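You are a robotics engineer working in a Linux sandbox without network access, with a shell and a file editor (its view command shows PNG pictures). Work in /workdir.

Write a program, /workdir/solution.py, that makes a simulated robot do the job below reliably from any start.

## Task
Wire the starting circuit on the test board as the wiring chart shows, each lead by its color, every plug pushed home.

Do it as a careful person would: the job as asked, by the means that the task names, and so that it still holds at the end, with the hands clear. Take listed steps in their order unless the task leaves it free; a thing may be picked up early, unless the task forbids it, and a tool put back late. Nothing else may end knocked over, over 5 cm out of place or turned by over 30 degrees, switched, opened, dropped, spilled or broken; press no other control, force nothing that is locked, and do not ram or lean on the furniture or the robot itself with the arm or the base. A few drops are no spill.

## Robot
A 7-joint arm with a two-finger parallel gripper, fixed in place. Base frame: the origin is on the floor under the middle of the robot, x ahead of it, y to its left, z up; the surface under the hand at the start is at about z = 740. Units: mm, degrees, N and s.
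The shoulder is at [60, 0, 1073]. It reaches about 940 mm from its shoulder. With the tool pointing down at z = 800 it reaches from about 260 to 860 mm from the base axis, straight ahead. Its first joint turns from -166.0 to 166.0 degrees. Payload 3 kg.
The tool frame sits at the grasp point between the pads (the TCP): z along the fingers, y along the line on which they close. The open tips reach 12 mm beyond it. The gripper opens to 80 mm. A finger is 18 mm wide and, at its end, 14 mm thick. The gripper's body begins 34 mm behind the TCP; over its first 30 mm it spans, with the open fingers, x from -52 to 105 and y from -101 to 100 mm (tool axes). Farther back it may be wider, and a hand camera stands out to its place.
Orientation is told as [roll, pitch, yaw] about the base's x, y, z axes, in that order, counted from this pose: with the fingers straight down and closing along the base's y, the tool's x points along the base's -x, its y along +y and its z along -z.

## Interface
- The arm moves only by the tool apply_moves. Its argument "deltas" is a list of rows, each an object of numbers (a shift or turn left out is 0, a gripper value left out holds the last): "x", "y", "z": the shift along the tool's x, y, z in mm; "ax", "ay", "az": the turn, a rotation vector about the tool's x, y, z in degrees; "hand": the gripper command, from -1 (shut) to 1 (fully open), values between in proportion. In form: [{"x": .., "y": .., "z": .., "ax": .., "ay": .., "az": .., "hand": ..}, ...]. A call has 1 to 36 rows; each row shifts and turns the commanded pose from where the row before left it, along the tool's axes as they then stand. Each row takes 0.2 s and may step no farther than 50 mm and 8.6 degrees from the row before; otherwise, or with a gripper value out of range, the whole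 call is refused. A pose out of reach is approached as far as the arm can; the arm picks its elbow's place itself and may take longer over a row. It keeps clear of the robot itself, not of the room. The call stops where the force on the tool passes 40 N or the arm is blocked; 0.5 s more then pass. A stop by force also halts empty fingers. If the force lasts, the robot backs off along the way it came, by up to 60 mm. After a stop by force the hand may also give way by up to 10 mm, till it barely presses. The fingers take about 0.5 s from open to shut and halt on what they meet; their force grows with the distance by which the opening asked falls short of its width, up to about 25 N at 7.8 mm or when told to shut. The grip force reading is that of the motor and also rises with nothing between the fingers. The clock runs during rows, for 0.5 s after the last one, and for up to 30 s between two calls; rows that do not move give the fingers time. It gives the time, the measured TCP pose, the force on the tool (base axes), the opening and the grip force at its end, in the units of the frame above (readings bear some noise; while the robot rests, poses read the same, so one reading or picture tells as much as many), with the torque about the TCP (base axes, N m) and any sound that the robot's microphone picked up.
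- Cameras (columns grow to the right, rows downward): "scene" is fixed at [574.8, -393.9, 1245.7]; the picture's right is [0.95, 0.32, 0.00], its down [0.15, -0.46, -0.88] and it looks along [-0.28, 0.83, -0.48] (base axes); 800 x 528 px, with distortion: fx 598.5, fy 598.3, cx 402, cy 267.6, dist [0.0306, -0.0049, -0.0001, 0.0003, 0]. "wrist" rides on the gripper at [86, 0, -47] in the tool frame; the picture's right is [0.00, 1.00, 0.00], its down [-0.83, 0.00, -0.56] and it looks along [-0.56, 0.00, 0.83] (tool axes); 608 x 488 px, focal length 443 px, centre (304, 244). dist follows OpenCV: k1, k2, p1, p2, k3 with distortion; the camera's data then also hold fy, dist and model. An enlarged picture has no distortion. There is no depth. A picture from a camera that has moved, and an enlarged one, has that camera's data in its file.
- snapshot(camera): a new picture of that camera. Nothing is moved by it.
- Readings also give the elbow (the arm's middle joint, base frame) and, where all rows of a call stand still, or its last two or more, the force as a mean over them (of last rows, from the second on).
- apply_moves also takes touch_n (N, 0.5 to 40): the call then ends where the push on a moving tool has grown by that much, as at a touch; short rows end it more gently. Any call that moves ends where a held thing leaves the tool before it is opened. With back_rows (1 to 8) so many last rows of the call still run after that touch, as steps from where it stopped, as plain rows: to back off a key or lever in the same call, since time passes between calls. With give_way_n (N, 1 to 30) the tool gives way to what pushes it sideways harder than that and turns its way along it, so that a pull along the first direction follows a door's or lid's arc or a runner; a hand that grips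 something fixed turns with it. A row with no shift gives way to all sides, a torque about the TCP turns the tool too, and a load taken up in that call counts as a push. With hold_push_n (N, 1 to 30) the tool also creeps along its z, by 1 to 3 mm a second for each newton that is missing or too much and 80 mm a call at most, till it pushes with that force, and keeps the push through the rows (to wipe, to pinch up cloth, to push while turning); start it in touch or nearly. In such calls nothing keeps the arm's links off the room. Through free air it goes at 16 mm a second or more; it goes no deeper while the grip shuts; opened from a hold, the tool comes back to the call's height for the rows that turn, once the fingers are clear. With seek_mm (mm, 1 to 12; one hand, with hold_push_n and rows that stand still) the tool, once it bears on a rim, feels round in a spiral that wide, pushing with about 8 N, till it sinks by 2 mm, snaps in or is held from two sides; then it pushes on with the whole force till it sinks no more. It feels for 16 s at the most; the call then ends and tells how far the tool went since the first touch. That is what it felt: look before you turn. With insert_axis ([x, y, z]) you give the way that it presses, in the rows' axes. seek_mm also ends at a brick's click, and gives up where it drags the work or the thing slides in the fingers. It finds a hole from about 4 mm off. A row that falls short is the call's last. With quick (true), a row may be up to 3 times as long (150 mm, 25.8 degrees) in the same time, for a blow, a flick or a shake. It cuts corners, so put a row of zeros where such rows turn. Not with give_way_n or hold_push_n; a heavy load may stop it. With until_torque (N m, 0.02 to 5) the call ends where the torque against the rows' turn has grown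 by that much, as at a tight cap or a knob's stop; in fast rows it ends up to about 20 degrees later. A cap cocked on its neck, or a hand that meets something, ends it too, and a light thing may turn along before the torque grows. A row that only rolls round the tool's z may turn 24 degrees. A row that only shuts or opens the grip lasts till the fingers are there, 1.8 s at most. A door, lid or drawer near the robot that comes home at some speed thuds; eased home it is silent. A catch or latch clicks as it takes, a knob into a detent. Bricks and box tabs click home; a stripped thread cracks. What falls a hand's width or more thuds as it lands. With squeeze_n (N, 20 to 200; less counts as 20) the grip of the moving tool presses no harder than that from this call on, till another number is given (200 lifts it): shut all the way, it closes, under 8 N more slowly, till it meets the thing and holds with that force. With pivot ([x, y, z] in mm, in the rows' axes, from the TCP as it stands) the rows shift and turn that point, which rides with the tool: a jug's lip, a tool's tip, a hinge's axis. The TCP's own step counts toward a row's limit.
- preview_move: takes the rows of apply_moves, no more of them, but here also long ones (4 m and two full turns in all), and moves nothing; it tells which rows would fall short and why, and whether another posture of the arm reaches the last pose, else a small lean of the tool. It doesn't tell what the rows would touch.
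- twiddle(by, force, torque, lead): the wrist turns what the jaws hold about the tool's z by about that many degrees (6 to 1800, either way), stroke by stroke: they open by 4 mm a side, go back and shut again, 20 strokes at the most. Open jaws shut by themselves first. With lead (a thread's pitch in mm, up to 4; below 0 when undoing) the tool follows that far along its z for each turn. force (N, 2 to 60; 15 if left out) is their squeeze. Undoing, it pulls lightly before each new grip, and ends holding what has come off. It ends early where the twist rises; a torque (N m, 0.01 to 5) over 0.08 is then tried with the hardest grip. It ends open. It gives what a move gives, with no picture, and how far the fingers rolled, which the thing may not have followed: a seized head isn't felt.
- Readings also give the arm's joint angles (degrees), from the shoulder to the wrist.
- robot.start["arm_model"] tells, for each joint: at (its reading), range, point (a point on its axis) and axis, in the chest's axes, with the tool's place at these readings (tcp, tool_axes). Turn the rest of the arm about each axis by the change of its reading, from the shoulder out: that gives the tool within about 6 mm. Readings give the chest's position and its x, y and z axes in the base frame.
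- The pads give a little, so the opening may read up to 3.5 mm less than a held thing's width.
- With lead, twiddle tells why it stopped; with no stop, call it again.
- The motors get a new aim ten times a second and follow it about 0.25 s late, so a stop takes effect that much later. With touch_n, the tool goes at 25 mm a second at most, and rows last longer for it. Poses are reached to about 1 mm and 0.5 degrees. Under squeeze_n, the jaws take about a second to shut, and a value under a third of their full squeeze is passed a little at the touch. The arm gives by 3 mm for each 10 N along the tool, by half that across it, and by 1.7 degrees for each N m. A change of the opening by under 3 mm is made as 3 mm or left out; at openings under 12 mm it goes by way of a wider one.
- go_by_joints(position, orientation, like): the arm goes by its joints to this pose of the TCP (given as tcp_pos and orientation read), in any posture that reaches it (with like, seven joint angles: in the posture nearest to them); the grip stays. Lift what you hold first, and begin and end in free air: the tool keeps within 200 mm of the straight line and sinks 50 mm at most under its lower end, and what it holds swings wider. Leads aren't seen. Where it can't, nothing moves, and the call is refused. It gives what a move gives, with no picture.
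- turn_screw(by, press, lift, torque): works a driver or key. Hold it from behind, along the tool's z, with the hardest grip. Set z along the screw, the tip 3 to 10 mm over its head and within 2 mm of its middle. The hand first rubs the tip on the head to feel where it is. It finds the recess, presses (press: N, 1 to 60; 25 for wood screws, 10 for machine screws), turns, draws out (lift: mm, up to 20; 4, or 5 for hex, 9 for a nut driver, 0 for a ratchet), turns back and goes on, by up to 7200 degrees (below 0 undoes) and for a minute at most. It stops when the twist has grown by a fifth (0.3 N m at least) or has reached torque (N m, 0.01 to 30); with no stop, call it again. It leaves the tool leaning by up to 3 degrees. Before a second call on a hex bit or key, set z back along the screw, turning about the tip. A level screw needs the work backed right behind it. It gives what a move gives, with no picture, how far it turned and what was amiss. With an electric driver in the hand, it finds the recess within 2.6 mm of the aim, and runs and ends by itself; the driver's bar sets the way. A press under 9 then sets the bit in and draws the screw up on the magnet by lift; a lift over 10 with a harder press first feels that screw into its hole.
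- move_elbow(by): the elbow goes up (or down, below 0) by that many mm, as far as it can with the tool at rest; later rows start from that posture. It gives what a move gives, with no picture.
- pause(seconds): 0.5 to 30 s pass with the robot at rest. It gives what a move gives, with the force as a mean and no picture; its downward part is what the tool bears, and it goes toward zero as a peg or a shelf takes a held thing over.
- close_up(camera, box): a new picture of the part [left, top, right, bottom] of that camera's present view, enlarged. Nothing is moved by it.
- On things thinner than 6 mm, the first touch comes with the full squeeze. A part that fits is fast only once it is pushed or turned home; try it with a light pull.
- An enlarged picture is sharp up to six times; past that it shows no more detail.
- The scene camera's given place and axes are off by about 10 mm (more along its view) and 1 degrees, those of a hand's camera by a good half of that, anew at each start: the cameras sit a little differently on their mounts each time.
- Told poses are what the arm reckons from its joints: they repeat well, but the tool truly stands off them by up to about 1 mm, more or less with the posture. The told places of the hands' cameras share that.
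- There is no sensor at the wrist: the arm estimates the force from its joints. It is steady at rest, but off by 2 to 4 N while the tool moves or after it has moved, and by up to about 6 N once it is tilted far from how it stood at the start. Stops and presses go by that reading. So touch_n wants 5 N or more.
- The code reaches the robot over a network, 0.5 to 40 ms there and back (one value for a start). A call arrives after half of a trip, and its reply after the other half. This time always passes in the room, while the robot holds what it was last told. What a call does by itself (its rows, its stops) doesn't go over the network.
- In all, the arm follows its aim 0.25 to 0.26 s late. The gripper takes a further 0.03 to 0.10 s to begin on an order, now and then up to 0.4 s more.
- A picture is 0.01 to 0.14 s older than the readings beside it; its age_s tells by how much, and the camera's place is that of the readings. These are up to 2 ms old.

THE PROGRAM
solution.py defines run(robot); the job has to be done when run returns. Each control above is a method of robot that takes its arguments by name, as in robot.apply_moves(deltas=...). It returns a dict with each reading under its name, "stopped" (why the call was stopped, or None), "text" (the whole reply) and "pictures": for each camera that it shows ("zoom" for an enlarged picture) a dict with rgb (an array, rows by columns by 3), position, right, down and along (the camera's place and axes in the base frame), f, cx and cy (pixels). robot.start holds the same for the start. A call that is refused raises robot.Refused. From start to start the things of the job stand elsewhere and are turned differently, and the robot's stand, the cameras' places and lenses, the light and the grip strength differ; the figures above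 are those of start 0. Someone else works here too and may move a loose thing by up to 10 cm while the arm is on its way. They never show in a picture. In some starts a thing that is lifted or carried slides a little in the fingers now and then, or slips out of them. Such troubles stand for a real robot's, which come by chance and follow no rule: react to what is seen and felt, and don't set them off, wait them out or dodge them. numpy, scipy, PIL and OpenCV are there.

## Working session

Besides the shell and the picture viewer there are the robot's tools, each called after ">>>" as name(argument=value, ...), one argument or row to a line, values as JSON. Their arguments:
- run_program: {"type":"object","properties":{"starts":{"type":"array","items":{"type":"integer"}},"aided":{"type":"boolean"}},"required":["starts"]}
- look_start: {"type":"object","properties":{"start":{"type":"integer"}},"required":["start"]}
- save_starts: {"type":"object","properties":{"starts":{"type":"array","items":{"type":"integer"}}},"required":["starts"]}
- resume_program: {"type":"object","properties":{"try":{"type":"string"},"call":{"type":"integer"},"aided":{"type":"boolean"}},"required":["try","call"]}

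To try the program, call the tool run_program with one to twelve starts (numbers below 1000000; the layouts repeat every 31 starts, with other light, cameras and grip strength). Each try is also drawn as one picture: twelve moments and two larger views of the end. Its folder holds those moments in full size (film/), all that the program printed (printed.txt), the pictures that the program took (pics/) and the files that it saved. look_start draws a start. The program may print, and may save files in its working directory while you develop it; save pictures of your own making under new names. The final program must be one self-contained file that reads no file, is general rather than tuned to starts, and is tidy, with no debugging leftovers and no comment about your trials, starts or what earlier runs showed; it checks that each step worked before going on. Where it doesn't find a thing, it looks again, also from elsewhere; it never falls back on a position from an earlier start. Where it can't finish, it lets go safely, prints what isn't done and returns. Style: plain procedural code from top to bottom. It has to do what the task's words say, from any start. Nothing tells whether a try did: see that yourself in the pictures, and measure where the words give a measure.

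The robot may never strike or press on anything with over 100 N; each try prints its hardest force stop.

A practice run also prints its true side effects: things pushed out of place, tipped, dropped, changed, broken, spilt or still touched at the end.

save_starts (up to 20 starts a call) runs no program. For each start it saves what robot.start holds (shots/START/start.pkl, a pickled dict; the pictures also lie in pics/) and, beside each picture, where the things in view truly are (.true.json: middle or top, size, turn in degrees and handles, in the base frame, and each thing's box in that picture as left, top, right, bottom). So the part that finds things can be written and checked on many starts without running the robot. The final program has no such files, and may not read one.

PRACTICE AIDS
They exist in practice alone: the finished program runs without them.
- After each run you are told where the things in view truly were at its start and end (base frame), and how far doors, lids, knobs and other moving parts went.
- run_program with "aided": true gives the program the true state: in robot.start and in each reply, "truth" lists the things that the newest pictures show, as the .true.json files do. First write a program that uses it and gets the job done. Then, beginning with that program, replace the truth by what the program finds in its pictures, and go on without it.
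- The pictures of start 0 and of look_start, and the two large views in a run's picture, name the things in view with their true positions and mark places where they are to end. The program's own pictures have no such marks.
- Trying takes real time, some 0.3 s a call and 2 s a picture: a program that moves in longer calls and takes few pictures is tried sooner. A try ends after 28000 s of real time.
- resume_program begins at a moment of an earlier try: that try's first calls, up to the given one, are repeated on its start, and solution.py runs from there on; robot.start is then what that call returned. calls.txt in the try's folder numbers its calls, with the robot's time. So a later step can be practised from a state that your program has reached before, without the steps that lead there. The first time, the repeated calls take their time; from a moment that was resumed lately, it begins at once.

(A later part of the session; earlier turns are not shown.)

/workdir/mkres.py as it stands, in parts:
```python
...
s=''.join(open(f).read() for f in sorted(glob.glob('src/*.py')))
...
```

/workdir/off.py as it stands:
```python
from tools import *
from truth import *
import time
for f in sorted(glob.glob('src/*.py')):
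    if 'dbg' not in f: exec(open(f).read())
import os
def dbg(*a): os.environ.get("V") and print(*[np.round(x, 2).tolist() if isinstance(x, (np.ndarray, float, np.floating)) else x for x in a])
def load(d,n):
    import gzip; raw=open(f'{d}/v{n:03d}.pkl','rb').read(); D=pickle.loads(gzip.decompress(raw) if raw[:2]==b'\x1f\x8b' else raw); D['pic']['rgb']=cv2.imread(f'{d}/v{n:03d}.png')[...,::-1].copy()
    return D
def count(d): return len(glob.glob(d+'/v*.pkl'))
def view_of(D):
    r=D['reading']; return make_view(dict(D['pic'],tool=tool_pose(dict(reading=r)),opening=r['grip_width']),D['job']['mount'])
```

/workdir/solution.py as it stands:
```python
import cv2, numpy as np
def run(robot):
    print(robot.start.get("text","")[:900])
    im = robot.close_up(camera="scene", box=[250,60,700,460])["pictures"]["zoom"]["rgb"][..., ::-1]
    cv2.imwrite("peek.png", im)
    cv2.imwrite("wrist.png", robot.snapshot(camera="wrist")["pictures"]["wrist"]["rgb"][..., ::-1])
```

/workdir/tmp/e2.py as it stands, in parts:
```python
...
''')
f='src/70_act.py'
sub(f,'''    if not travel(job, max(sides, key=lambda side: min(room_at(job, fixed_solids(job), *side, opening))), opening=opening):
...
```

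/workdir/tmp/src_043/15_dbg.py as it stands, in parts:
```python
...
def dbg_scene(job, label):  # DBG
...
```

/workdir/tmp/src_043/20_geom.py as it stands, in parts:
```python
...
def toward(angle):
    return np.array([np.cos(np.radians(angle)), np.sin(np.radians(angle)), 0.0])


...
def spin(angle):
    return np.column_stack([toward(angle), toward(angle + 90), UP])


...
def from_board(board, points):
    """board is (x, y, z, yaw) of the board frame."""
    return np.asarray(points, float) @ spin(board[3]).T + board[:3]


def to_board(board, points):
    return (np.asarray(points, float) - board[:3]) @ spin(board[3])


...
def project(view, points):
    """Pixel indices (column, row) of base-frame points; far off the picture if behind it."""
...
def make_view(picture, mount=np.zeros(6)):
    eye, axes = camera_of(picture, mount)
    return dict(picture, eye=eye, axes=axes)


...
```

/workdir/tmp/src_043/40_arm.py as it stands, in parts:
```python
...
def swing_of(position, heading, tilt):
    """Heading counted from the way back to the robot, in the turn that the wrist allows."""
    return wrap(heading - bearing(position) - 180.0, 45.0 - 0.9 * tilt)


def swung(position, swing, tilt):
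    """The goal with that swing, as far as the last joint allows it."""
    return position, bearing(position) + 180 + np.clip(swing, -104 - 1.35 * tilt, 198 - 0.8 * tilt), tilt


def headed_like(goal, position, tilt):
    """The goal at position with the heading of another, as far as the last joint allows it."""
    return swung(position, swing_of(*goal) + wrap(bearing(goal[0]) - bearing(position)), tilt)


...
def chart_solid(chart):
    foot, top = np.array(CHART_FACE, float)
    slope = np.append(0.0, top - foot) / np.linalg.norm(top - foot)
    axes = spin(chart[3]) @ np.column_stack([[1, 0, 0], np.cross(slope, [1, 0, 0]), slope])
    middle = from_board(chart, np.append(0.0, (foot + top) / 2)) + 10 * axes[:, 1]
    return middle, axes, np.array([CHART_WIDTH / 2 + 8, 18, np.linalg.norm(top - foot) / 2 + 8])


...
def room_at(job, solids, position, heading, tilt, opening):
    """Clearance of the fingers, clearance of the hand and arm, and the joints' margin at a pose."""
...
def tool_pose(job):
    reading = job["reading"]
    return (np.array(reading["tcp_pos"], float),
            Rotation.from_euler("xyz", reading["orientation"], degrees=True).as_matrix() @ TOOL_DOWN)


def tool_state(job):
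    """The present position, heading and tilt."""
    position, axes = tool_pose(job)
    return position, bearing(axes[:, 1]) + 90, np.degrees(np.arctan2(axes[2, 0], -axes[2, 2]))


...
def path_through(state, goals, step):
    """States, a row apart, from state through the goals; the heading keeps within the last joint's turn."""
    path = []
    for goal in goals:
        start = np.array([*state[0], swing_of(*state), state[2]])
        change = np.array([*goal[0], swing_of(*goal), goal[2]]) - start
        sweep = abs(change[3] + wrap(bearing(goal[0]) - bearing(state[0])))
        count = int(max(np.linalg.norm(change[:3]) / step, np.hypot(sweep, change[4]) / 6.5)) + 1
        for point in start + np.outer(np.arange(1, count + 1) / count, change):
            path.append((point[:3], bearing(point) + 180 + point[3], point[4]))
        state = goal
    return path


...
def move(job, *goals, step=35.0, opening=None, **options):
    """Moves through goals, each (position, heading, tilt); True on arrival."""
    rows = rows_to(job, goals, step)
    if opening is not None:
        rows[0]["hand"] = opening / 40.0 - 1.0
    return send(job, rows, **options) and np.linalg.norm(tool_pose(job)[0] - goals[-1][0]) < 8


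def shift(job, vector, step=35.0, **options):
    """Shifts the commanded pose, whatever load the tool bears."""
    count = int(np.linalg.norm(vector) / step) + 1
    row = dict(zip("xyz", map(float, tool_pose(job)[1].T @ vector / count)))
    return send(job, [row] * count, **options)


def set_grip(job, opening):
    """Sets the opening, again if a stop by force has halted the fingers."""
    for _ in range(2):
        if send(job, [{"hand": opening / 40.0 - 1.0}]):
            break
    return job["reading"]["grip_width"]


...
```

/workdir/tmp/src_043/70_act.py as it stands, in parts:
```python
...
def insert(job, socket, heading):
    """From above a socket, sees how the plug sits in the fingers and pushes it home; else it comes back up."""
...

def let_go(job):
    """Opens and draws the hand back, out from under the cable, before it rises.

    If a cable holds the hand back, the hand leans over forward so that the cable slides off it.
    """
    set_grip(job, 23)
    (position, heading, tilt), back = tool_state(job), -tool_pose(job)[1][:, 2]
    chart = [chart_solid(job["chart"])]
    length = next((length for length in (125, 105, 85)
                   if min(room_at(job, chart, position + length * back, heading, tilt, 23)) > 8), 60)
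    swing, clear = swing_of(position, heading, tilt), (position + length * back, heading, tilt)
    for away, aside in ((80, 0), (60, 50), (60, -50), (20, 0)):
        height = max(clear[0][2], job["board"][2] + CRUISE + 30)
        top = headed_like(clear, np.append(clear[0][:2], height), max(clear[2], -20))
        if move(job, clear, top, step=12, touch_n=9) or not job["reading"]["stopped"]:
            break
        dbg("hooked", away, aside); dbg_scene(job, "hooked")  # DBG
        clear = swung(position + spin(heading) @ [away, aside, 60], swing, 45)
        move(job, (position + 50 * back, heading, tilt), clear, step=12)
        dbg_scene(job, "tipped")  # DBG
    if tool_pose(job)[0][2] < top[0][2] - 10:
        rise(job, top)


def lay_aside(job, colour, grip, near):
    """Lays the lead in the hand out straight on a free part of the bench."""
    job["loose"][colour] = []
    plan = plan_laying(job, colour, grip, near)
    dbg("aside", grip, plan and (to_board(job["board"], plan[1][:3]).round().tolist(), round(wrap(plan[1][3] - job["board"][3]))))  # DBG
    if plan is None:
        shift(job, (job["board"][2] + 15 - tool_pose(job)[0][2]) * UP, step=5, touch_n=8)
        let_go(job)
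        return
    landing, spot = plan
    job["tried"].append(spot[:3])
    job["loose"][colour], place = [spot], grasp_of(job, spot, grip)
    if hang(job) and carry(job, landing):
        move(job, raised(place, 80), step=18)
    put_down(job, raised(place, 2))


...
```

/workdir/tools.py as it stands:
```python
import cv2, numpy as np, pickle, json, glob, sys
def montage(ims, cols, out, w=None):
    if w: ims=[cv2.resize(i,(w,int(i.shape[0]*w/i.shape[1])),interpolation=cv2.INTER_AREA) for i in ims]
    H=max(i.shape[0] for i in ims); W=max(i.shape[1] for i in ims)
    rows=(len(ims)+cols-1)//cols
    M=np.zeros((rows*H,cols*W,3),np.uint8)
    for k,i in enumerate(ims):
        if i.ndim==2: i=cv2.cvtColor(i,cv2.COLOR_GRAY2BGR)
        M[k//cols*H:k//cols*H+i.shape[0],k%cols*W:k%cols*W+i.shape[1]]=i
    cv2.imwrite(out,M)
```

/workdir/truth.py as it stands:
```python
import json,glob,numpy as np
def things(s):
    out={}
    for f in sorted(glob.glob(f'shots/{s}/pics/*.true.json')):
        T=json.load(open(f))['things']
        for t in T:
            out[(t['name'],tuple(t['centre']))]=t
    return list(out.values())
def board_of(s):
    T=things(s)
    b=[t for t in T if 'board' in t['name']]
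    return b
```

```bash
cd /workdir && for f in runs/03*/log.txt runs/04*/log.txt; do grep -q "^hooked" $f && { echo "#### $f"; grep -B3 -A6 "^hooked" $f | cut -c1-190; }; done | head -120
```

```text
#### runs/031_start23/log.txt
further 1.1      snap   
   mv t=238.6 n=1 [-82.8, -35.4, 63.9] sw 143 tilt -41 F [0.8, 0.4, 0.6] w 23.4 [-6, 47, 47, 114, -10, 68, -137]  
   mv t=243.2 n=21 [-44.7, 8.8, 130.0] sw 146 tilt -42 F [1.2, -0.4, -3.4] w 23.4 [-7, 45, 48, 103, -8, 80, -138]  stopped in row 9: the force on the tool changed by as much as was asked; th
hooked 80 0
   scene 3 hooked
   mv t=247.3 n=18 [-31.4, 26.4, 124.6] sw 143 tilt 45 F [-2.4, -2.0, -1.0] w 23.4 [25, 18, 20, 134, -104, 35, -44]  
   scene 4 tipped
   mv t=254.0 n=14 [-31.6, 25.8, 274.8] sw 143 tilt 45 F [-1.0, -0.6, -1.6] w 23.4 [23, -4, 21, 139, -73, 30, -75]  
   scene 5 done
   mv t=254.7 n=1 [-31.4, 25.7, 274.7] sw 143 tilt 45 F [-0.6, -1.2, 0.0] w 23.4 [23, -4, 21, 139, -73, 29, -74]  
#### runs/031_start26/log.txt
further 0.8     snap   
   mv t=445.1 n=1 [19.5, -34.6, 63.9] sw 199 tilt -41 F [-1.1, -0.8, 2.4] w 23.5 [42, 30, 1, 118, -8, 72, -186]  
   mv t=448.8 n=21 [12.1, 2.9, 112.1] sw 198 tilt -42 F [-4.2, -3.2, 1.0] w 23.5 [42, 30, 2, 109, -8, 82, -186]  stopped in row 7: the force on the tool changed by as much as was asked; the 
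hooked 80 0
   scene 7 hooked
   mv t=452.5 n=16 [-0.6, 4.8, 93.7] sw 180 tilt 8 F [-6.6, -2.5, -5.5] w 23.5 [42, 13, 0, 147, -11, 12, -166]  stopped in row 11: the force on the tool passed its limit at 44 N (the reading
   scene 8 tipped
   mv t=453.8 n=20 [-1.6, 6.0, 95.2] sw 177 tilt 15 F [-6.9, -2.2, -6.2] w 23.5 [48, 14, -7, 150, -15, 2, -159]  stopped in row 3: the force on the tool changed by as much as was asked; the 
hooked 60 50
   scene 9 hooked
   mv t=459.9 n=24 [-31.7, 7.4, 111.5] sw 161 tilt 42 F [-2.9, -8.9, -15.0] w 23.0 [114, 41, -62, 158, -13, -35, -118]  stopped in row 24: the force on the tool passed its limit at 42 N (the
   scene 10 tipped
   mv t=461.2 n=15 [-31.5, 6.4, 110.0] sw 161 tilt 42 F [-2.7, -6.6, -12.5] w 23.2 [114, 41, -61, 158, -11, -35, -120]  stopped in row 2: the force on the tool changed by as much as was aske
hooked 60 -50
   scene 11 hooked
   mv t=468.0 n=29 [56.5, 36.3, 128.7] sw 163 tilt 46 F [0.1, 1.0, -2.1] w 23.5 [102, 40, -59, 154, -4, -33, -131]  
   scene 12 tipped
   mv t=472.4 n=14 [58.4, 31.6, 200.9] sw 162 tilt 45 F [-3.5, -0.3, -6.9] w 20.8 [121, 27, -79, 157, -4, -21, -138]  stopped in row 9: the force on the tool changed by as much as was asked;
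hooked 20 0
   scene 13 hooked
   mv t=479.3 n=30 [16.5, -12.8, 123.8] sw 164 tilt 41 F [0.4, 0.1, -1.3] w 22.4 [103, 27, -52, 162, 6, -32, -146]  
   scene 14 tipped
   mv t=481.3 n=7 [58.0, 32.8, 275.2] sw 162 tilt 45 F [-0.3, 0.8, -1.7] w 22.4 [150, 22, -104, 156, 23, -9, -166]  
   scene 15 done
   mv t=482.1 n=1 [58.0, 32.8, 275.3] sw 162 tilt 45 F [0.0, 0.6, -1.3] w 22.4 [150, 23, -104, 156, 23, -9, -166]  
#### runs/031_start28/log.txt
further 0.1      snap   
   mv t=455.7 n=1 [18.6, -33.1, 62.3] sw 198 tilt -41 F [2.2, -2.1, 0.9] w 23.2 [35, 38, 10, 106, -13, 78, -183]  
   mv t=459.2 n=21 [12.4, 4.2, 107.9] sw 198 tilt -42 F [-1.9, -6.5, -1.8] w 23.2 [36, 38, 9, 96, -12, 87, -184]  stopped in row 7: the force on the tool changed by as much as was asked; the
hooked 80 0
   scene 6 hooked
   mv t=462.6 n=16 [4.2, 29.3, 107.3] sw 172 tilt 30 F [-1.8, -2.9, -2.7] w 23.2 [79, 27, -40, 141, -32, -13, -131]  stopped in row 15: the force on the tool passed its limit at 42 N (the re
   scene 7 tipped
   mv t=463.9 n=16 [2.5, 34.4, 111.5] sw 167 tilt 37 F [-5.1, -1.2, -6.1] w 23.2 [90, 34, -49, 143, -23, -23, -128]  stopped in row 3: the force on the tool changed by as much as was asked; 
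hooked 60 50
   scene 8 hooked
   mv t=470.1 n=27 [-41.9, 18.7, 124.2] sw 162 tilt 44 F [-2.9, -1.3, -5.0] w 23.1 [116, 51, -70, 146, -32, -32, -99]  
   scene 9 tipped
   mv t=471.7 n=14 [-39.8, 16.3, 130.1] sw 162 tilt 46 F [-3.0, -3.2, -6.0] w 22.9 [117, 52, -71, 147, -31, -33, -100]  stopped in row 3: the force on the tool changed by as much as was aske
hooked 60 -50
   scene 10 hooked
   mv t=478.6 n=30 [52.1, 31.4, 121.7] sw 163 tilt 45 F [-16.6, 1.1, -6.8] w 23.2 [101, 48, -64, 144, -23, -30, -112]  
   scene 11 tipped
   mv t=479.9 n=14 [52.0, 30.5, 120.6] sw 163 tilt 46 F [-13.1, 0.2, 0.4] w 23.2 [102, 49, -64, 144, -22, -31, -112]  stopped in row 2: the force on the tool changed by as much as was asked;
hooked 20 0
   scene 12 hooked
   mv t=487.1 n=30 [17.8, -9.8, 124.6] sw 161 tilt 45 F [-2.6, 1.2, -1.0] w 23.2 [54, 14, -14, 138, -134, 18, -26]  
   scene 13 tipped
   mv t=489.0 n=7 [57.8, 33.2, 274.8] sw 162 tilt 45 F [-3.3, 0.4, -4.4] w 23.2 [52, -2, -19, 138, -87, 13, -81] pop, pop, pop 
   scene 14 done
   mv t=489.7 n=1 [58.1, 34.3, 274.3] sw 162 tilt 45 F [-3.2, 1.0, -1.3] w 23.2 [52, -1, -19, 137, -88, 12, -79]  
#### runs/038_start54/log.txt
further 0.4     snap   
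   mv t=248.2 n=1 [-84.3, -38.0, 62.2] sw 138 tilt -41 F [1.8, -1.6, -1.1] w 23.4 [-3, 43, 43, 116, -4, 64, -138]  
   mv t=253.2 n=21 [-38.5, 7.5, 133.9] sw 141 tilt -42 F [-0.7, -2.3, -4.9] w 23.4 [-6, 42, 45, 105, -2, 77, -139]  stopped in row 10: the force on the tool changed by as much as was asked; 
hooked 80 0
   scene 3 hooked
   mv t=257.3 n=18 [-27.6, 19.6, 123.5] sw 139 tilt 46 F [1.0, -0.7, 0.8] w 23.4 [31, 17, 14, 135, -99, 38, -43]  
   scene 4 tipped
   mv t=259.7 n=14 [-27.3, 19.1, 149.9] sw 138 tilt 46 F [1.9, -0.2, -4.6] w 23.4 [30, 13, 15, 136, -94, 36, -47]  stopped in row 5: the force on the tool changed by as much as was asked; th
hooked 60 50
   scene 5 hooked
   mv t=265.9 n=28 [-78.1, 38.3, 123.5] sw 138 tilt 44 F [0.0, -0.6, 0.3] w 23.4 [42, 19, 8, 131, -94, 35, -47]  
   scene 6 tipped
   mv t=272.8 n=14 [-78.1, 39.9, 274.7] sw 138 tilt 45 F [0.4, -1.1, -0.2] w 23.4 [40, -1, 11, 135, -71, 35, -72]  
   scene 7 done
   mv t=273.5 n=1 [-77.9, 39.9, 274.4] sw 138 tilt 45 F [0.4, -1.2, -0.2] w 23.4 [40, -1, 11, 135, -71, 36, -72]  
#### runs/038_start57/log.txt
further 0.1      snap   
   mv t=204.6 n=1 [-84.2, -37.8, 61.4] sw 132 tilt -41 F [-0.1, 1.3, -1.7] w 23.5 [16, 30, 27, 128, 17, 58, -149]  
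   mv t=209.7 n=21 [-38.0, 6.9, 134.6] sw 137 tilt -42 F [-2.5, -0.2, -5.8] w 23.5 [12, 26, 27, 118, 16, 72, -149]  stopped in row 10: the force on the tool changed by as much as was asked; 
hooked 80 0
   scene 3 hooked
   mv t=213.8 n=18 [-27.7, 19.5, 122.0] sw 132 tilt 46 F [0.2, -1.6, -0.7] w 23.5 [50, 12, 2, 142, -92, 39, -39]  
   scene 4 tipped
   mv t=216.2 n=14 [-26.9, 19.0, 149.5] sw 132 tilt 46 F [0.2, 0.5, -5.1] w 23.5 [50, 7, 3, 144, -88, 38, -42]  stopped in row 5: the force on the tool changed by as much as was asked; the c
hooked 60 50
   scene 5 hooked
   mv t=222.4 n=28 [-77.6, 38.6, 121.8] sw 132 tilt 44 F [0.5, -0.3, -1.4] w 23.5 [66, 14, -9, 138, -88, 35, -42]  
   scene 6 tipped
   mv t=229.4 n=14 [-77.1, 40.1, 275.5] sw 132 tilt 45 F [1.6, -0.3, -1.9] w 23.5 [65, -7, -6, 141, -68, 42, -68]  
   scene 7 done
   mv t=230.2 n=1 [-77.1, 40.3, 275.5] sw 132 tilt 45 F [1.5, -0.2, -1.8] w 23.5 [65, -7, -6, 141, -68, 42, -68]  
#### runs/040_start23/log.txt
further 1.3      snap   
   mv t=247.2 n=1 [-83.4, -35.7, 62.7] sw 143 tilt -41 F [1.3, 0.0, 0.7] w 23.4 [-3, 45, 44, 114, -7, 67, -139]  
   mv t=251.7 n=21 [-46.1, 8.9, 128.5] sw 146 tilt -41 F [0.3, -0.4, -2.5] w 23.4 [-4, 44, 45, 103, -6, 79, -140]  stopped in row 9: the force on the tool changed by as much as was asked; th
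hooked 80 0
   scene 3 hooked
   mv t=255.8 n=18 [-32.0, 25.9, 123.1] sw 143 tilt 45 F [-2.3, -1.8, 0.8] w 23.4 [29, 18, 15, 134, -103, 34, -44]  
   scene 4 tipped
   mv t=262.7 n=14 [-32.2, 26.3, 275.5] sw 143 tilt 45 F [-1.0, -1.1, -1.7] w 23.4 [28, -4, 16, 139, -73, 29, -75]  
   scene 5 done
   mv t=263.4 n=1 [-32.2, 26.4, 275.5] sw 143 tilt 45 F [-1.0, -1.1, -1.6] w 23.4 [28, -4, 16, 139, -73, 29, -75]  
#### runs/042_start71/log.txt
further 0.4      snap   
   mv t=221.3 n=1 [-85.1, -37.2, 61.6] sw 138 tilt -41 F [-0.7, 0.8, 2.7] w 23.5 [-39, 45, 37, 107, -2, 70, -141]  
   mv t=225.9 n=21 [-45.3, 10.4, 129.7] sw 141 tilt -41 F [-1.8, 0.8, -2.9] w 23.5 [-39, 45, 37, 94, -2, 82, -142]  stopped in row 9: the force on the tool changed by as much as was asked; t
hooked 80 0
   scene 3 hooked
   mv t=230.1 n=18 [-33.1, 25.2, 122.8] sw 138 tilt 45 F [-0.6, -0.1, -2.8] w 23.5 [-1, 21, 1, 128, -98, 31, -47]  
   scene 4 tipped
   mv t=236.9 n=14 [-35.0, 23.7, 273.9] sw 137 tilt 45 F [0.5, -1.0, -0.7] w 23.5 [-2, 2, 3, 133, -73, 32, -74]  
   scene 5 done
   mv t=237.6 n=1 [-34.9, 23.7, 273.7] sw 137 tilt 45 F [0.5, -1.0, -0.7] w 23.5 [-2, 2, 3, 133, -73, 32, -74]  
#### runs/044_start75/log.txt
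further 0.2      snap   
   mv t=261.4 n=1 [-84.5, -36.6, 62.3] sw 138 tilt -42 F [-0.6, -0.4, 1.1] w 23.2 [-42, 47, 40, 106, -5, 70, -140]  
```

```bash
cd /workdir && cat sc.py && python - <<'E'
from tools import *
ims=[cv2.imread('runs/031_start26/s%03d.jpg'%n) for n in (3,4,5,6,7,8)]+[cv2.imread('runs/031_start28/s%03d.jpg'%n) for n in (2,3,4,5,6,7)]
montage(ims,4,'tmp/m1.png',480)
E
```

```text
from tools import *
d=[d for d in sorted(glob.glob(f"runs/*_start{sys.argv[1]}")) if glob.glob(d+"/s*.jpg")][-1]
fs=sorted(glob.glob(d+'/s*.jpg'))
if len(sys.argv)>4: fs=[fs[i-1] for i in eval(sys.argv[4]) if i<=len(fs)]
montage([cv2.imread(f) for f in fs],int(sys.argv[2]),'tmp/m1.png',w=int(sys.argv[3]))
```

View /workdir/tmp/m1.png

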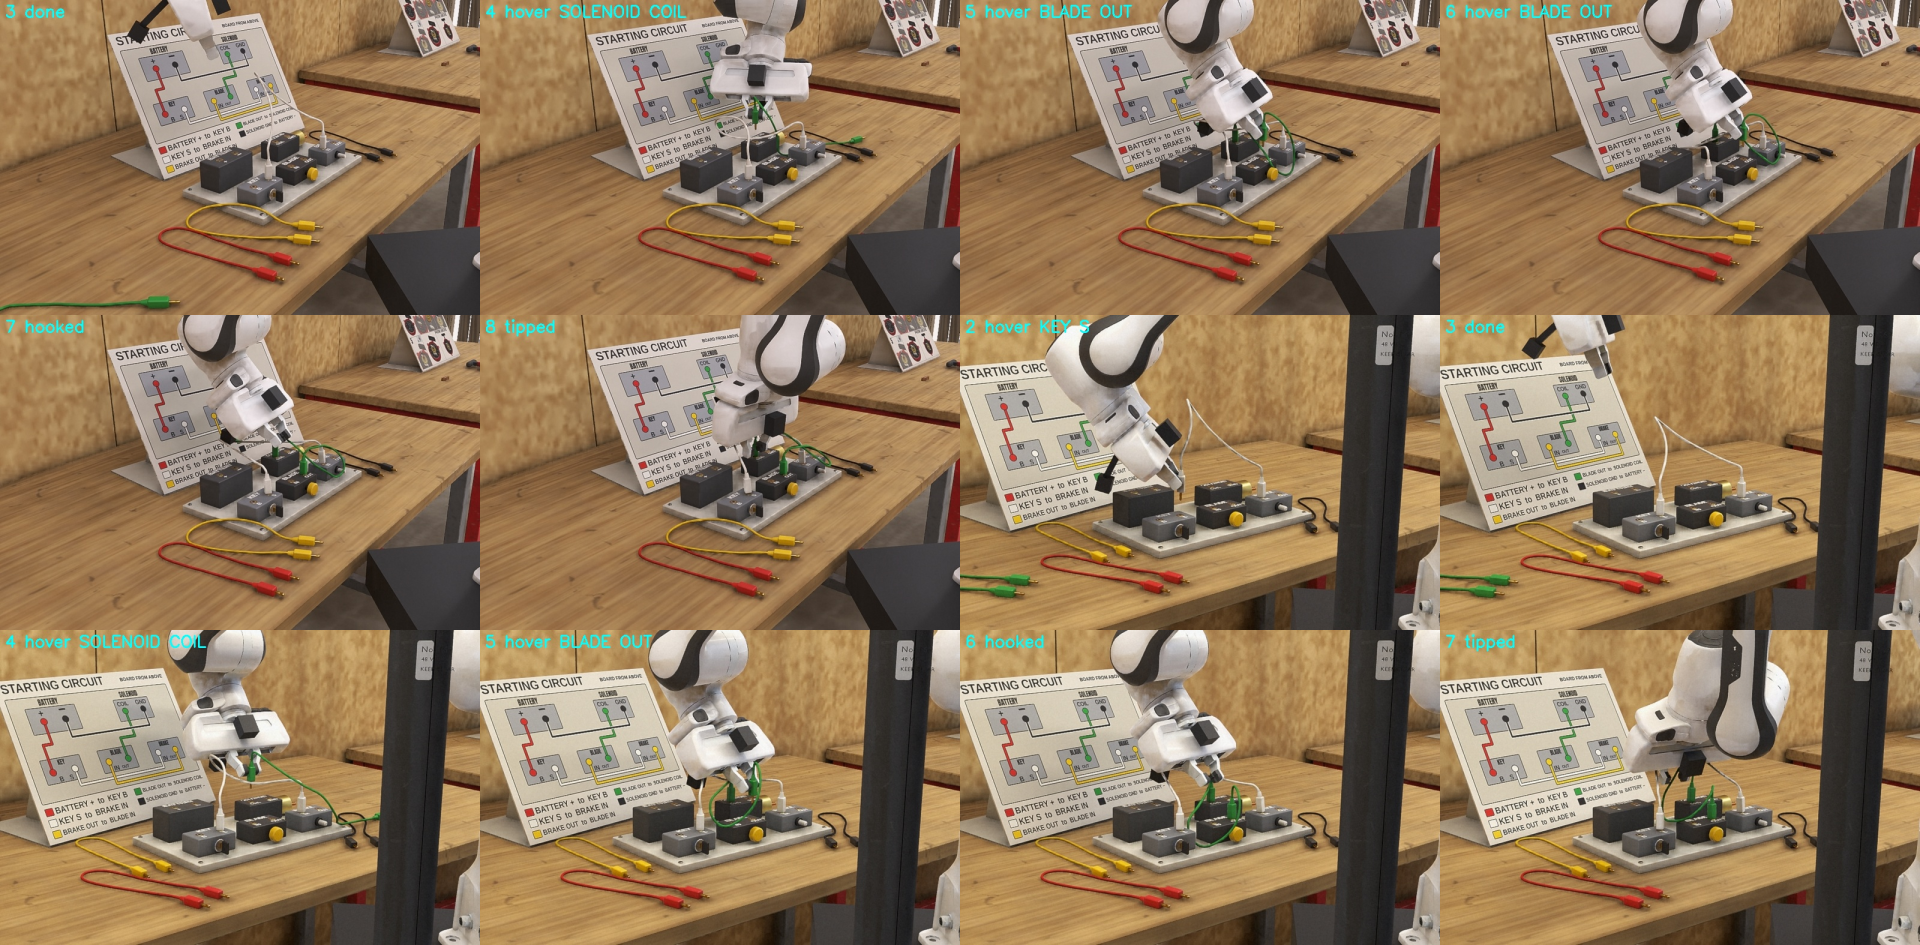

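```bash
cd /workdir && for s in "031_start26 445.1" "031_start28 455.7"; do set -- $s; grep -n " $2 s" runs/$1/calls.txt; grep -B400 -m1 "^hooked" runs/$1/log.txt | grep "pic " | tail -1; done; python - <<'E'
from off import *
print(load('runs/031_start28',30)['job'].keys())
E
cat > tmp/peek.py <<'E'
import cv2, numpy as np
def run(robot):
    print(robot.start.get("text","")[:330])
    im = robot.close_up(camera="scene", box=[100,60,700,460])["pictures"]["zoom"]["rgb"][..., ::-1]
    cv2.imwrite("peek.png", im)
E
cp tmp/peek.py solution.py
```

```text
285:285 445.1 s apply_moves
   pic 37
292:292 455.7 s apply_moves
   pic 37
dict_keys(['mount', 'seated', 'loose', 'top', 'map', 'shoulder', 'limits', 'board', 'chart'])
```

>>> resume_program(
  try="031_start26",
  call=286,
)

```text
start 26: the program ran to its end; ended at 449 s after 1 calls; force stops 0; side effects: sc white lead is still touched; picture: runs/046_start26/film.png
truly, at the start (base frame, mm): red jumper lead middle [166.0, 466.0, 743.0]; red bullet plug middle [70.0, 382.0, 746.0], turned -39.0 degrees; red bullet plug middle [105.0, 355.0, 746.0], turned -39.0 degrees; white jumper lead middle [563.0, 84.0, 743.0]; white bullet plug middle [475.0, -9.0, 746.0], turned -33.0 degrees; white bullet plug middle [512.0, -33.0, 746.0], turned -34.0 degrees; yellow jumper lead middle [227.0, 419.0, 748.0]; yellow bullet plug middle [156.0, 314.0, 746.0], turned -21.0 degrees; yellow bullet plug middle [197.0, 299.0, 746.0], turned -21.0 degrees; green jumper lead middle [26.0, 654.0, 743.0]; green bullet plug middle [-12.0, 532.0, 746.0], turned -7.0 degrees; green bullet plug middle [32.0, 527.0, 746.0], turned -7.0 degrees; black jumper lead middle [578.0, 149.0, 744.0]; black bullet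 plug middle [459.0, 102.0, 746.0], turned -59.0 degrees; black bullet plug middle [482.0, 65.0, 746.0], turned -59.0 degrees; wiring chart middle [625.0, 432.0, 873.0], turned -52.0 degrees
truly, at the end (base frame, mm): red jumper lead middle [166.0, 466.0, 743.0]; red bullet plug middle [70.0, 382.0, 746.0], turned -39.0 degrees; red bullet plug middle [105.0, 355.0, 746.0], turned -39.0 degrees; white jumper lead middle [430.0, 354.0, 828.0]; white bullet plug middle [309.0, 352.0, 791.0], turned 0.0 degrees; white bullet plug middle [437.0, 224.0, 791.0], turned -25.0 degrees; yellow jumper lead middle [227.0, 419.0, 748.0]; yellow bullet plug middle [156.0, 314.0, 746.0], turned -21.0 degrees; yellow bullet plug middle [197.0, 299.0, 746.0], turned -21.0 degrees; green jumper lead middle [425.0, 239.0, 810.0]; green bullet plug middle [387.0, 272.0, 791.0], turned 145.0 degrees; green bullet plug middle [474.0, 313.0, 797.0], turned 72.0 degrees; black jumper lead middle [578.0, 148.0, 743.0]; black bullet plug middle [459.0, 102.0, 746.0], turned -58.0 degrees; black bullet plug middle [482.0, 65.0, 746.0], turned -60.0 degrees; wiring chart middle [625.0, 432.0, 873.0], turned -52.0 degrees
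t: 448.8
tcp_pos: [413.8, 313.0, 851.9]
orientation: [0.0, -42.0, -124.5]
force: [-4.2, -3.2, 1.0]
moment: [0.02, -0.23, 0.15]
grip_width: 23.5
grip_force: 0.1
joint angles: [42.5, 30.4, 2.2, 109.3, -8.4, 82.0, -186.4]
elbow: [228.0, 158.1, 1304.0]
joints allow a turn about the tool's z of: [350.0, -30.0]
chest position: [-0.2,
```

>>> resume_program(
  try="031_start28",
  call=293,
)

```text
start 28: the program ran to its end; ended at 459 s after 1 calls; force stops 0; side effects: sc white lead is still touched; picture: runs/047_start28/film.png
truly, at the start (base frame, mm): red jumper lead middle [197.0, 497.0, 743.0]; red bullet plug middle [125.0, 395.0, 746.0], turned -31.0 degrees; red bullet plug middle [163.0, 373.0, 746.0], turned -31.0 degrees; white jumper lead middle [762.0, 227.0, 743.0]; white bullet plug middle [665.0, 145.0, 746.0], turned -40.0 degrees; white bullet plug middle [699.0, 117.0, 746.0], turned -40.0 degrees; yellow jumper lead middle [335.0, 564.0, 743.0]; yellow bullet plug middle [230.0, 492.0, 746.0], turned -45.0 degrees; yellow bullet plug middle [261.0, 460.0, 746.0], turned -45.0 degrees; green jumper lead middle [122.0, 707.0, 743.0]; green bullet plug middle [83.0, 585.0, 746.0], turned -8.0 degrees; green bullet plug middle [127.0, 579.0, 746.0], turned -8.0 degrees; black jumper lead middle [550.0, 159.0, 743.0]; black bullet plug middle [422.0, 172.0, 746.0], turned -73.0 degrees; black bullet plug middle [435.0, 130.0, 746.0], turned -73.0 degrees
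truly, at the end (base frame, mm): red jumper lead middle [197.0, 497.0, 743.0]; red bullet plug middle [125.0, 395.0, 746.0], turned -31.0 degrees; red bullet plug middle [163.0, 373.0, 746.0], turned -31.0 degrees; white jumper lead middle [469.0, 384.0, 839.0]; white bullet plug middle [344.0, 387.0, 791.0], turned -1.0 degrees; white bullet plug middle [472.0, 260.0, 791.0], turned -25.0 degrees; yellow jumper lead middle [335.0, 564.0, 743.0]; yellow bullet plug middle [230.0, 492.0, 746.0], turned -45.0 degrees; yellow bullet plug middle [261.0, 460.0, 746.0], turned -45.0 degrees; green jumper lead middle [404.0, 336.0, 809.0]; green bullet plug middle [509.0, 348.0, 797.0], turned 125.0 degrees; green bullet plug middle [422.0, 308.0, 791.0], turned -35.0 degrees; black jumper lead middle [550.0, 159.0, 743.0]; black bullet plug middle [422.0, 172.0, 746.0], turned -73.0 degrees; black bullet plug middle [435.0, 130.0, 746.0], turned -73.0 degrees; wiring chart middle [570.0, 627.0, 873.0], turned -35.0 degrees
t: 459.2
tcp_pos: [451.0, 348.4, 848.4]
orientation: [-0.2, -41.5, -124.5]
force: [-1.9, -6.5, -1.8]
moment: [0.18, 0.41, -0.08]
grip_width: 23.2
grip_force: 0.0
joint angles: [36.5, 38.4, 9.3, 96.3, -11.8, 87.3, -184.4]
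elbow: [261.0, 165.1, 1269.8]
joints allow a turn about the tool's z of: [350.0, -30.0]
chest position: [0.1,
```

```bash
cd /workdir
cat > tmp/e1.py <<'E'
(position, heading, tilt), back = tool_state(job), -tool_pose(job)[1][:, 2]
swing = swing_of(position, heading, tilt)
def shot(l):
    v = make_view(robot.start["pictures"]["scene"]); px = project(v, from_board(job["board"], [(u, vv, z) for u in (-170, 170) for vv in (-90, 150) for z in (0, 260)]))
    DBG["scene"] = [int(max(0, px[:, 0].min())), int(max(0, px[:, 1].min())), int(min(799, px[:, 0].max())), int(min(527, px[:, 1].max()))]
    dbg_scene(job, l); dbg("moment", job["reading"]["moment"], "local F", tool_pose(job)[1].T @ job["reading"]["force"], "local M", tool_pose(job)[1].T @ job["reading"]["moment"])
shot("open")
move(job, (position + 125 * back, heading, tilt), step=12, touch_n=9); shot("hooked")
move(job, (position + 30 * back, heading, tilt), step=12, touch_n=14); shot("back")
def at(a, z, t): return swung(position + a * toward(heading) + z * UP, swing, t)
for a, z, t in ((10, 55, -50), (-60, 70, -60), (-60, 120, -60), (-60, 180, -60), (-40, 215, -30)):
    ok = move(job, at(a, z, t), step=6, touch_n=12); shot("%d %d %d" % (a, z, t))
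    if not ok: break
E
python mkres.py runs/031_start26 37 "$(cat tmp/e1.py)"
```

```text
(no output)
```

>>> resume_program(
  try="031_start26",
  call=285,
)

```text
start 26: the program ran to its end; ended at 464 s after 16 calls; force stops 0; side effects: none; picture: runs/048_start26/film.png
truly, at the start (base frame, mm): red jumper lead middle [166.0, 466.0, 743.0]; red bullet plug middle [70.0, 382.0, 746.0], turned -39.0 degrees; red bullet plug middle [105.0, 355.0, 746.0], turned -39.0 degrees; white jumper lead middle [563.0, 84.0, 743.0]; white bullet plug middle [475.0, -9.0, 746.0], turned -33.0 degrees; white bullet plug middle [512.0, -33.0, 746.0], turned -34.0 degrees; yellow jumper lead middle [227.0, 419.0, 748.0]; yellow bullet plug middle [156.0, 314.0, 746.0], turned -21.0 degrees; yellow bullet plug middle [197.0, 299.0, 746.0], turned -21.0 degrees; green jumper lead middle [26.0, 654.0, 743.0]; green bullet plug middle [-12.0, 532.0, 746.0], turned -7.0 degrees; green bullet plug middle [32.0, 527.0, 746.0], turned -7.0 degrees; black jumper lead middle [578.0, 149.0, 744.0]; black bullet plug middle [459.0, 102.0, 746.0], turned -59.0 degrees; black bullet plug middle [482.0, 65.0, 746.0], turned -59.0 degrees; wiring chart middle [625.0, 432.0, 873.0], turned -52.0 degrees
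truly, at the end (base frame, mm): red jumper lead middle [166.0, 466.0, 743.0]; red bullet plug middle [70.0, 382.0, 746.0], turned -39.0 degrees; red bullet plug middle [105.0, 355.0, 746.0], turned -39.0 degrees; white jumper lead middle [422.0, 342.0, 806.0]; white bullet plug middle [308.0, 352.0, 791.0], turned 1.0 degrees; white bullet plug middle [436.0, 223.0, 791.0], turned -25.0 degrees; yellow jumper lead middle [227.0, 419.0, 748.0]; yellow bullet plug middle [156.0, 314.0, 746.0], turned -21.0 degrees; yellow bullet plug middle [197.0, 299.0, 746.0], turned -21.0 degrees; green jumper lead middle [426.0, 236.0, 804.0]; green bullet plug middle [387.0, 272.0, 791.0], turned 145.0 degrees; green bullet plug middle [474.0, 313.0, 797.0], turned 72.0 degrees; black jumper lead middle [578.0, 148.0, 743.0]; black bullet plug middle [459.0, 102.0, 746.0], turned -58.0 degrees; black bullet plug middle [482.0, 65.0, 746.0], turned -60.0 degrees; wiring chart middle [625.0, 432.0, 873.0], turned -52.0 degrees
```

```bash
cd /workdir && d=$(ls -d runs/*_start26 | tail -1); grep -v scene $d/log.txt | cut -c1-170; python sc.py 26 4 480
```

```text
moment [0.08, -0.34, 0.07] local F [-2.54, -0.44, -0.97] local M [-0.22, 0.26, 0.1]
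   mv t=449.0 n=11 [12.2, 4.4, 112.5] sw 198 tilt -42 F [-4.1, -4.3, 1.1] w 23.5 [42, 31, 2, 109, -8, 82, -186]  stopped in row 7: the force on the tool changed by as muc
moment [-0.02, -0.21, 0.17] local F [-5.09, -0.95, 3.12] local M [-0.25, 0.1, -0.0]
   mv t=450.9 n=3 [15.4, -12.2, 86.8] sw 198 tilt -40 F [-1.7, 0.5, 2.3] w 23.5 [41, 30, 2, 114, -8, 75, -186]  
moment [0.0, -0.08, 0.08] local F [-1.91, -1.68, -1.39] local M [-0.1, 0.05, -0.02]
   mv t=452.9 n=6 [17.1, -24.7, 118.8] sw 199 tilt -50 F [-1.0, 0.8, 1.4] w 23.5 [42, 31, 3, 109, -9, 89, -186]  
moment [-0.22, -0.27, 0.04] local F [-1.02, -1.28, -0.97] local M [-0.25, -0.03, 0.24]
   mv t=456.3 n=12 [30.6, -93.8, 133.9] sw 199 tilt -60 F [-1.9, 1.9, 2.2] w 23.5 [40, 27, 2, 117, -9, 96, -185]  
moment [0.06, -0.19, 0.18] local F [-1.74, -2.66, -1.39] local M [-0.21, 0.16, 0.01]
   mv t=458.9 n=9 [29.4, -93.7, 183.7] sw 199 tilt -60 F [-1.7, 0.2, 0.7] w 23.5 [42, 22, 1, 117, -8, 101, -186]  
moment [-0.16, -0.2, -0.1] local F [-1.05, -1.46, 0.42] local M [-0.04, -0.0, 0.27]
   mv t=461.9 n=11 [29.8, -93.4, 244.3] sw 200 tilt -60 F [-2.1, 1.6, 0.3] w 23.5 [41, 16, 2, 115, -9, 108, -187]  
moment [-0.21, -0.19, 0.06] local F [-0.26, -2.64, -0.15] local M [-0.19, -0.05, 0.21]
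   mv t=464.1 n=7 [25.8, -74.2, 278.3] sw 199 tilt -30 F [-1.7, 0.0, 0.5] w 23.5 [40, -4, 2, 129, -6, 84, -190]  
moment [-0.12, -0.38, 0.02] local F [-1.13, -1.36, 0.08] local M [-0.34, 0.13, 0.17]
```

View /workdir/tmp/m1.png

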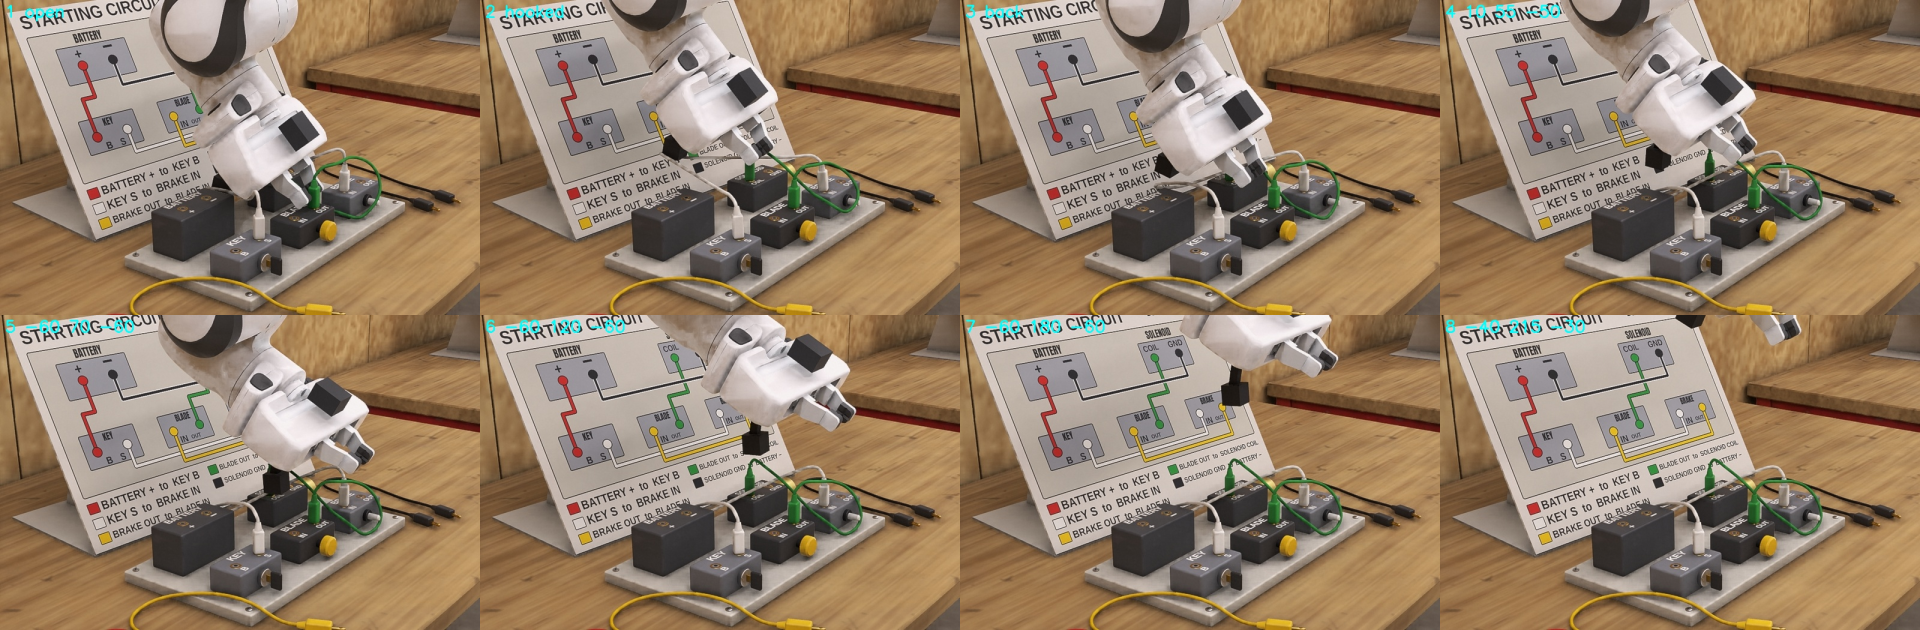

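```bash
cd /workdir && cat ed.py && python - <<'E'
import sys; sys.path.insert(0,'.')
p='src/70_act.py'; s=open(p).read()
a=s.index('def let_go(job):'); b=s.index('def lay_aside(')
new='''def escapes(job, pose):
    """Ways out of a cable that has caught the hand on its way up from pose, the likeliest first.

    A level pull tells of a loop round the camera, which stays behind if the hand rises away from it;
    a downward pull tells of a cable over the back of the hand, which slides off if the hand leans forward.
    """
    def at(ahead, aside, up, tilt):
        return swung(pose[0] + spin(pose[1]) @ [ahead, aside, up], swing_of(*pose), tilt)

    away = [[at(10, 0, 55, -48), at(-50, aside, 85, -48)] for aside in (0, 40, -40)]
    leaning = [[at(ahead, aside, 60, 45)] for ahead, aside in ((80, 0), (60, 50), (60, -50))]
    first, second = (away, leaning) if (toward(pose[1]) - UP) @ job["reading"]["force"] < 0 else (leaning, away)
    return first[:2] + second + first[2:]


def let_go(job):
    """Opens and draws the hand back, out from under the cable, before it rises; it feels for a cable that catches."""
    def lift_off(way):
        height = max(way[-1][0][2], job["board"][2] + CRUISE + 30)
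        top = headed_like(way[-1], np.append(way[-1][0][:2], height), max(way[-1][2], -20))
        return move(job, *way[-1:], top, step=12, touch_n=9) or not job["reading"]["stopped"]

    set_grip(job, 23)
    pose, back = tool_state(job), -tool_pose(job)[1][:, 2]
    backed = [(pose[0] + length * back, *pose[1:]) for length in (125, 105, 85, 60, 35)]
    clear = next((goal for goal in backed[:3] if min(room_at(job, [chart_solid(job["chart"])], *goal, 23)) > 8), backed[3])
    if lift_off([clear]):
        return
    for way in escapes(job, pose):
        dbg("hooked", to_board(job["board"], way[-1][0]), way[-1][2]); dbg_scene(job, "hooked")  # DBG
        move(job, backed[-1], step=6, touch_n=20)
        if move(job, *way, step=6, touch_n=14) and lift_off(way):
            return
    dbg("stuck"); dbg_scene(job, "stuck")  # DBG
    for _ in range(4):
        if shift(job, (job["board"][2] + HANG - tool_pose(job)[0][2]) * UP, step=5, touch_n=30):
            break


'''
new=new.replace('def lift_off(way):','def lift_off(goal):').replace('way[-1][0][2], job','goal[0][2], job').replace('headed_like(way[-1], np.append(way[-1][0][:2], height), max(way[-1][2], -20))','headed_like(goal, np.append(goal[0][:2], height), max(goal[2], -20))').replace('move(job, *way[-1:], top','move(job, goal, top').replace('lift_off([clear])','lift_off(clear)').replace('lift_off(way):\n            return','lift_off(way[-1]):\n            return')
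new=new.replace('''    clear = next((goal for goal in backed[:3] if min(room_at(job, [chart_solid(job["chart"])], *goal, 23)) > 8), backed[3])
    if lift_off(clear):''','''    chart = [chart_solid(job["chart"])]
    if lift_off(next((goal for goal in backed[:3] if min(room_at(job, chart, *goal, 23)) > 8), backed[3])):''')
open(p,'w').write(s[:a]+new+s[b:])
p='src/40_arm.py'; s=open(p).read()
old='np.hypot(sweep, change[4]) / 6.5)) + 1'
assert old in s
open(p,'w').write(s.replace(old,'np.hypot(sweep, change[4]) / min(step / 2, 6.5))) + 1'))
E
sed -n '/^def escapes/,/^def lay_aside/p' src/70_act.py; python mkres.py runs/031_start28 37 'let_go(job); dbg_scene(job,"end")'; for s in "042_start71 221.3" "038_start54 248.2" "038_start57 204.6" "044_start75 261.4"; do set -- $s; echo $1 $(grep " $2 s" runs/$1/calls.txt) $(grep -B400 -m1 "^hooked" runs/$1/log.txt | grep "pic " | tail -1); done; grep -B3 -A1 "^hooked" runs/027_start20/log.txt | cut -c1-150
```

```text
def sub(f,a,b,n=1):
    s=open(f).read(); assert s.count(a)>=1,(f,a); open(f,'w').write(s.replace(a,b) if n==0 else s.replace(a,b,n))
def between(f,a,b,new):
    s=open(f).read(); i=s.index(a); j=s.index(b,i) if b else len(s); open(f,'w').write(s[:i]+new+s[j:])
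def escapes(job, pose):
    """Ways out of a cable that has caught the hand on its way up from pose, the likeliest first.

    A level pull tells of a loop round the camera, which stays behind if the hand rises away from it;
    a downward pull tells of a cable over the back of the hand, which slides off if the hand leans forward.
    """
    def at(ahead, aside, up, tilt):
        return swung(pose[0] + spin(pose[1]) @ [ahead, aside, up], swing_of(*pose), tilt)

    away = [[at(10, 0, 55, -48), at(-50, aside, 85, -48)] for aside in (0, 40, -40)]
    leaning = [[at(ahead, aside, 60, 45)] for ahead, aside in ((80, 0), (60, 50), (60, -50))]
    first, second = (away, leaning) if (toward(pose[1]) - UP) @ job["reading"]["force"] < 0 else (leaning, away)
    return first[:2] + second + first[2:]


def let_go(job):
    """Opens and draws the hand back, out from under the cable, before it rises; it feels for a cable that catches."""
    def lift_off(goal):
        height = max(goal[0][2], job["board"][2] + CRUISE + 30)
        top = headed_like(goal, np.append(goal[0][:2], height), max(goal[2], -20))
        return move(job, goal, top, step=12, touch_n=9) or not job["reading"]["stopped"]

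    set_grip(job, 23)
    pose, back = tool_state(job), -tool_pose(job)[1][:, 2]
    backed = [(pose[0] + length * back, *pose[1:]) for length in (125, 105, 85, 60, 35)]
    chart = [chart_solid(job["chart"])]
    if lift_off(next((goal for goal in backed[:3] if min(room_at(job, chart, *goal, 23)) > 8), backed[3])):
        return
    for way in escapes(job, pose):
        dbg("hooked", to_board(job["board"], way[-1][0]), way[-1][2]); dbg_scene(job, "hooked")  # DBG
        move(job, backed[-1], step=6, touch_n=20)
        if move(job, *way, step=6, touch_n=14) and lift_off(way[-1]):
            return
    dbg("stuck"); dbg_scene(job, "stuck")  # DBG
    for _ in range(4):
        if shift(job, (job["board"][2] + HANG - tool_pose(job)[0][2]) * UP, step=5, touch_n=30):
            break


def lay_aside(job, colour, grip, near):
042_start71 158 221.3 s apply_moves pic 21
038_start54 170 248.2 s apply_moves pic 24
038_start57 142 204.6 s apply_moves pic 22
044_start75 170 261.4 s apply_moves pic 24
   mv t=696.0 n=1 [-20.1, -35.8, 63.0] sw 163 tilt -41 F [-4.1, -1.1, 1.0] w 11.1 [25, 48, 38, 102, -13, 78, -151]  
   mv t=696.9 n=1 [-18.6, -35.1, 63.0] sw 163 tilt -41 F [-2.1, -2.7, 0.7] w 23.1 [25, 48, 38, 102, -13, 78, -151]  
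   mv t=700.5 n=19 [-15.2, 4.2, 109.1] sw 164 tilt -41 F [-3.7, -5.5, -3.2] w 23.1 [25, 48, 38, 93, -12, 87, -151]  stopped in row 7: the force on the
hooked 80 0
   scene 10 hooked
--
   mv t=1152.4 n=2 [97.9, 55.2, 68.9] sw 170 tilt -42 F [-11.6, -9.9, 6.1] w 11.1 [32, 53, 18, 79, -5, 91, -164]  
   mv t=1153.7 n=1 [97.8, 55.1, 69.2] sw 170 tilt -42 F [-3.6, -2.5, 2.0] w 23.1 [32, 53, 18, 79, -5, 91, -164]  
   mv t=1159.3 n=18 [109.8, 122.7, 155.3] sw 172 tilt -39 F [-6.9, -5.6, 0.1] w 23.1 [36, 61, 18, 50, -7, 109, -165]  stopped in row 11: the force on 
hooked 80 0
   scene 18 hooked
```

>>> resume_program(
  try="031_start28",
  call=292,
)

```text
start 28: the program ran to its end; ended at 472 s after 8 calls; force stops 0; side effects: none; picture: runs/049_start28/film.png
truly, at the start (base frame, mm): red jumper lead middle [197.0, 497.0, 743.0]; red bullet plug middle [125.0, 395.0, 746.0], turned -31.0 degrees; red bullet plug middle [163.0, 373.0, 746.0], turned -31.0 degrees; white jumper lead middle [762.0, 227.0, 743.0]; white bullet plug middle [665.0, 145.0, 746.0], turned -40.0 degrees; white bullet plug middle [699.0, 117.0, 746.0], turned -40.0 degrees; yellow jumper lead middle [335.0, 564.0, 743.0]; yellow bullet plug middle [230.0, 492.0, 746.0], turned -45.0 degrees; yellow bullet plug middle [261.0, 460.0, 746.0], turned -45.0 degrees; green jumper lead middle [122.0, 707.0, 743.0]; green bullet plug middle [83.0, 585.0, 746.0], turned -8.0 degrees; green bullet plug middle [127.0, 579.0, 746.0], turned -8.0 degrees; black jumper lead middle [550.0, 159.0, 743.0]; black bullet plug middle [422.0, 172.0, 746.0], turned -73.0 degrees; black bullet plug middle [435.0, 130.0, 746.0], turned -73.0 degrees
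truly, at the end (base frame, mm): red jumper lead middle [197.0, 497.0, 743.0]; red bullet plug middle [125.0, 395.0, 746.0], turned -31.0 degrees; red bullet plug middle [163.0, 373.0, 746.0], turned -31.0 degrees; white jumper lead middle [464.0, 376.0, 828.0]; white bullet plug middle [343.0, 387.0, 791.0], turned -1.0 degrees; white bullet plug middle [472.0, 258.0, 791.0], turned -25.0 degrees; yellow jumper lead middle [335.0, 564.0, 743.0]; yellow bullet plug middle [230.0, 492.0, 746.0], turned -45.0 degrees; yellow bullet plug middle [261.0, 460.0, 746.0], turned -45.0 degrees; green jumper lead middle [404.0, 336.0, 809.0]; green bullet plug middle [509.0, 348.0, 797.0], turned 125.0 degrees; green bullet plug middle [422.0, 308.0, 791.0], turned -35.0 degrees; black jumper lead middle [550.0, 159.0, 743.0]; black bullet plug middle [422.0, 172.0, 746.0], turned -73.0 degrees; black bullet plug middle [435.0, 130.0, 746.0], turned -73.0 degrees; wiring chart middle [570.0, 627.0, 873.0], turned -35.0 degrees
```

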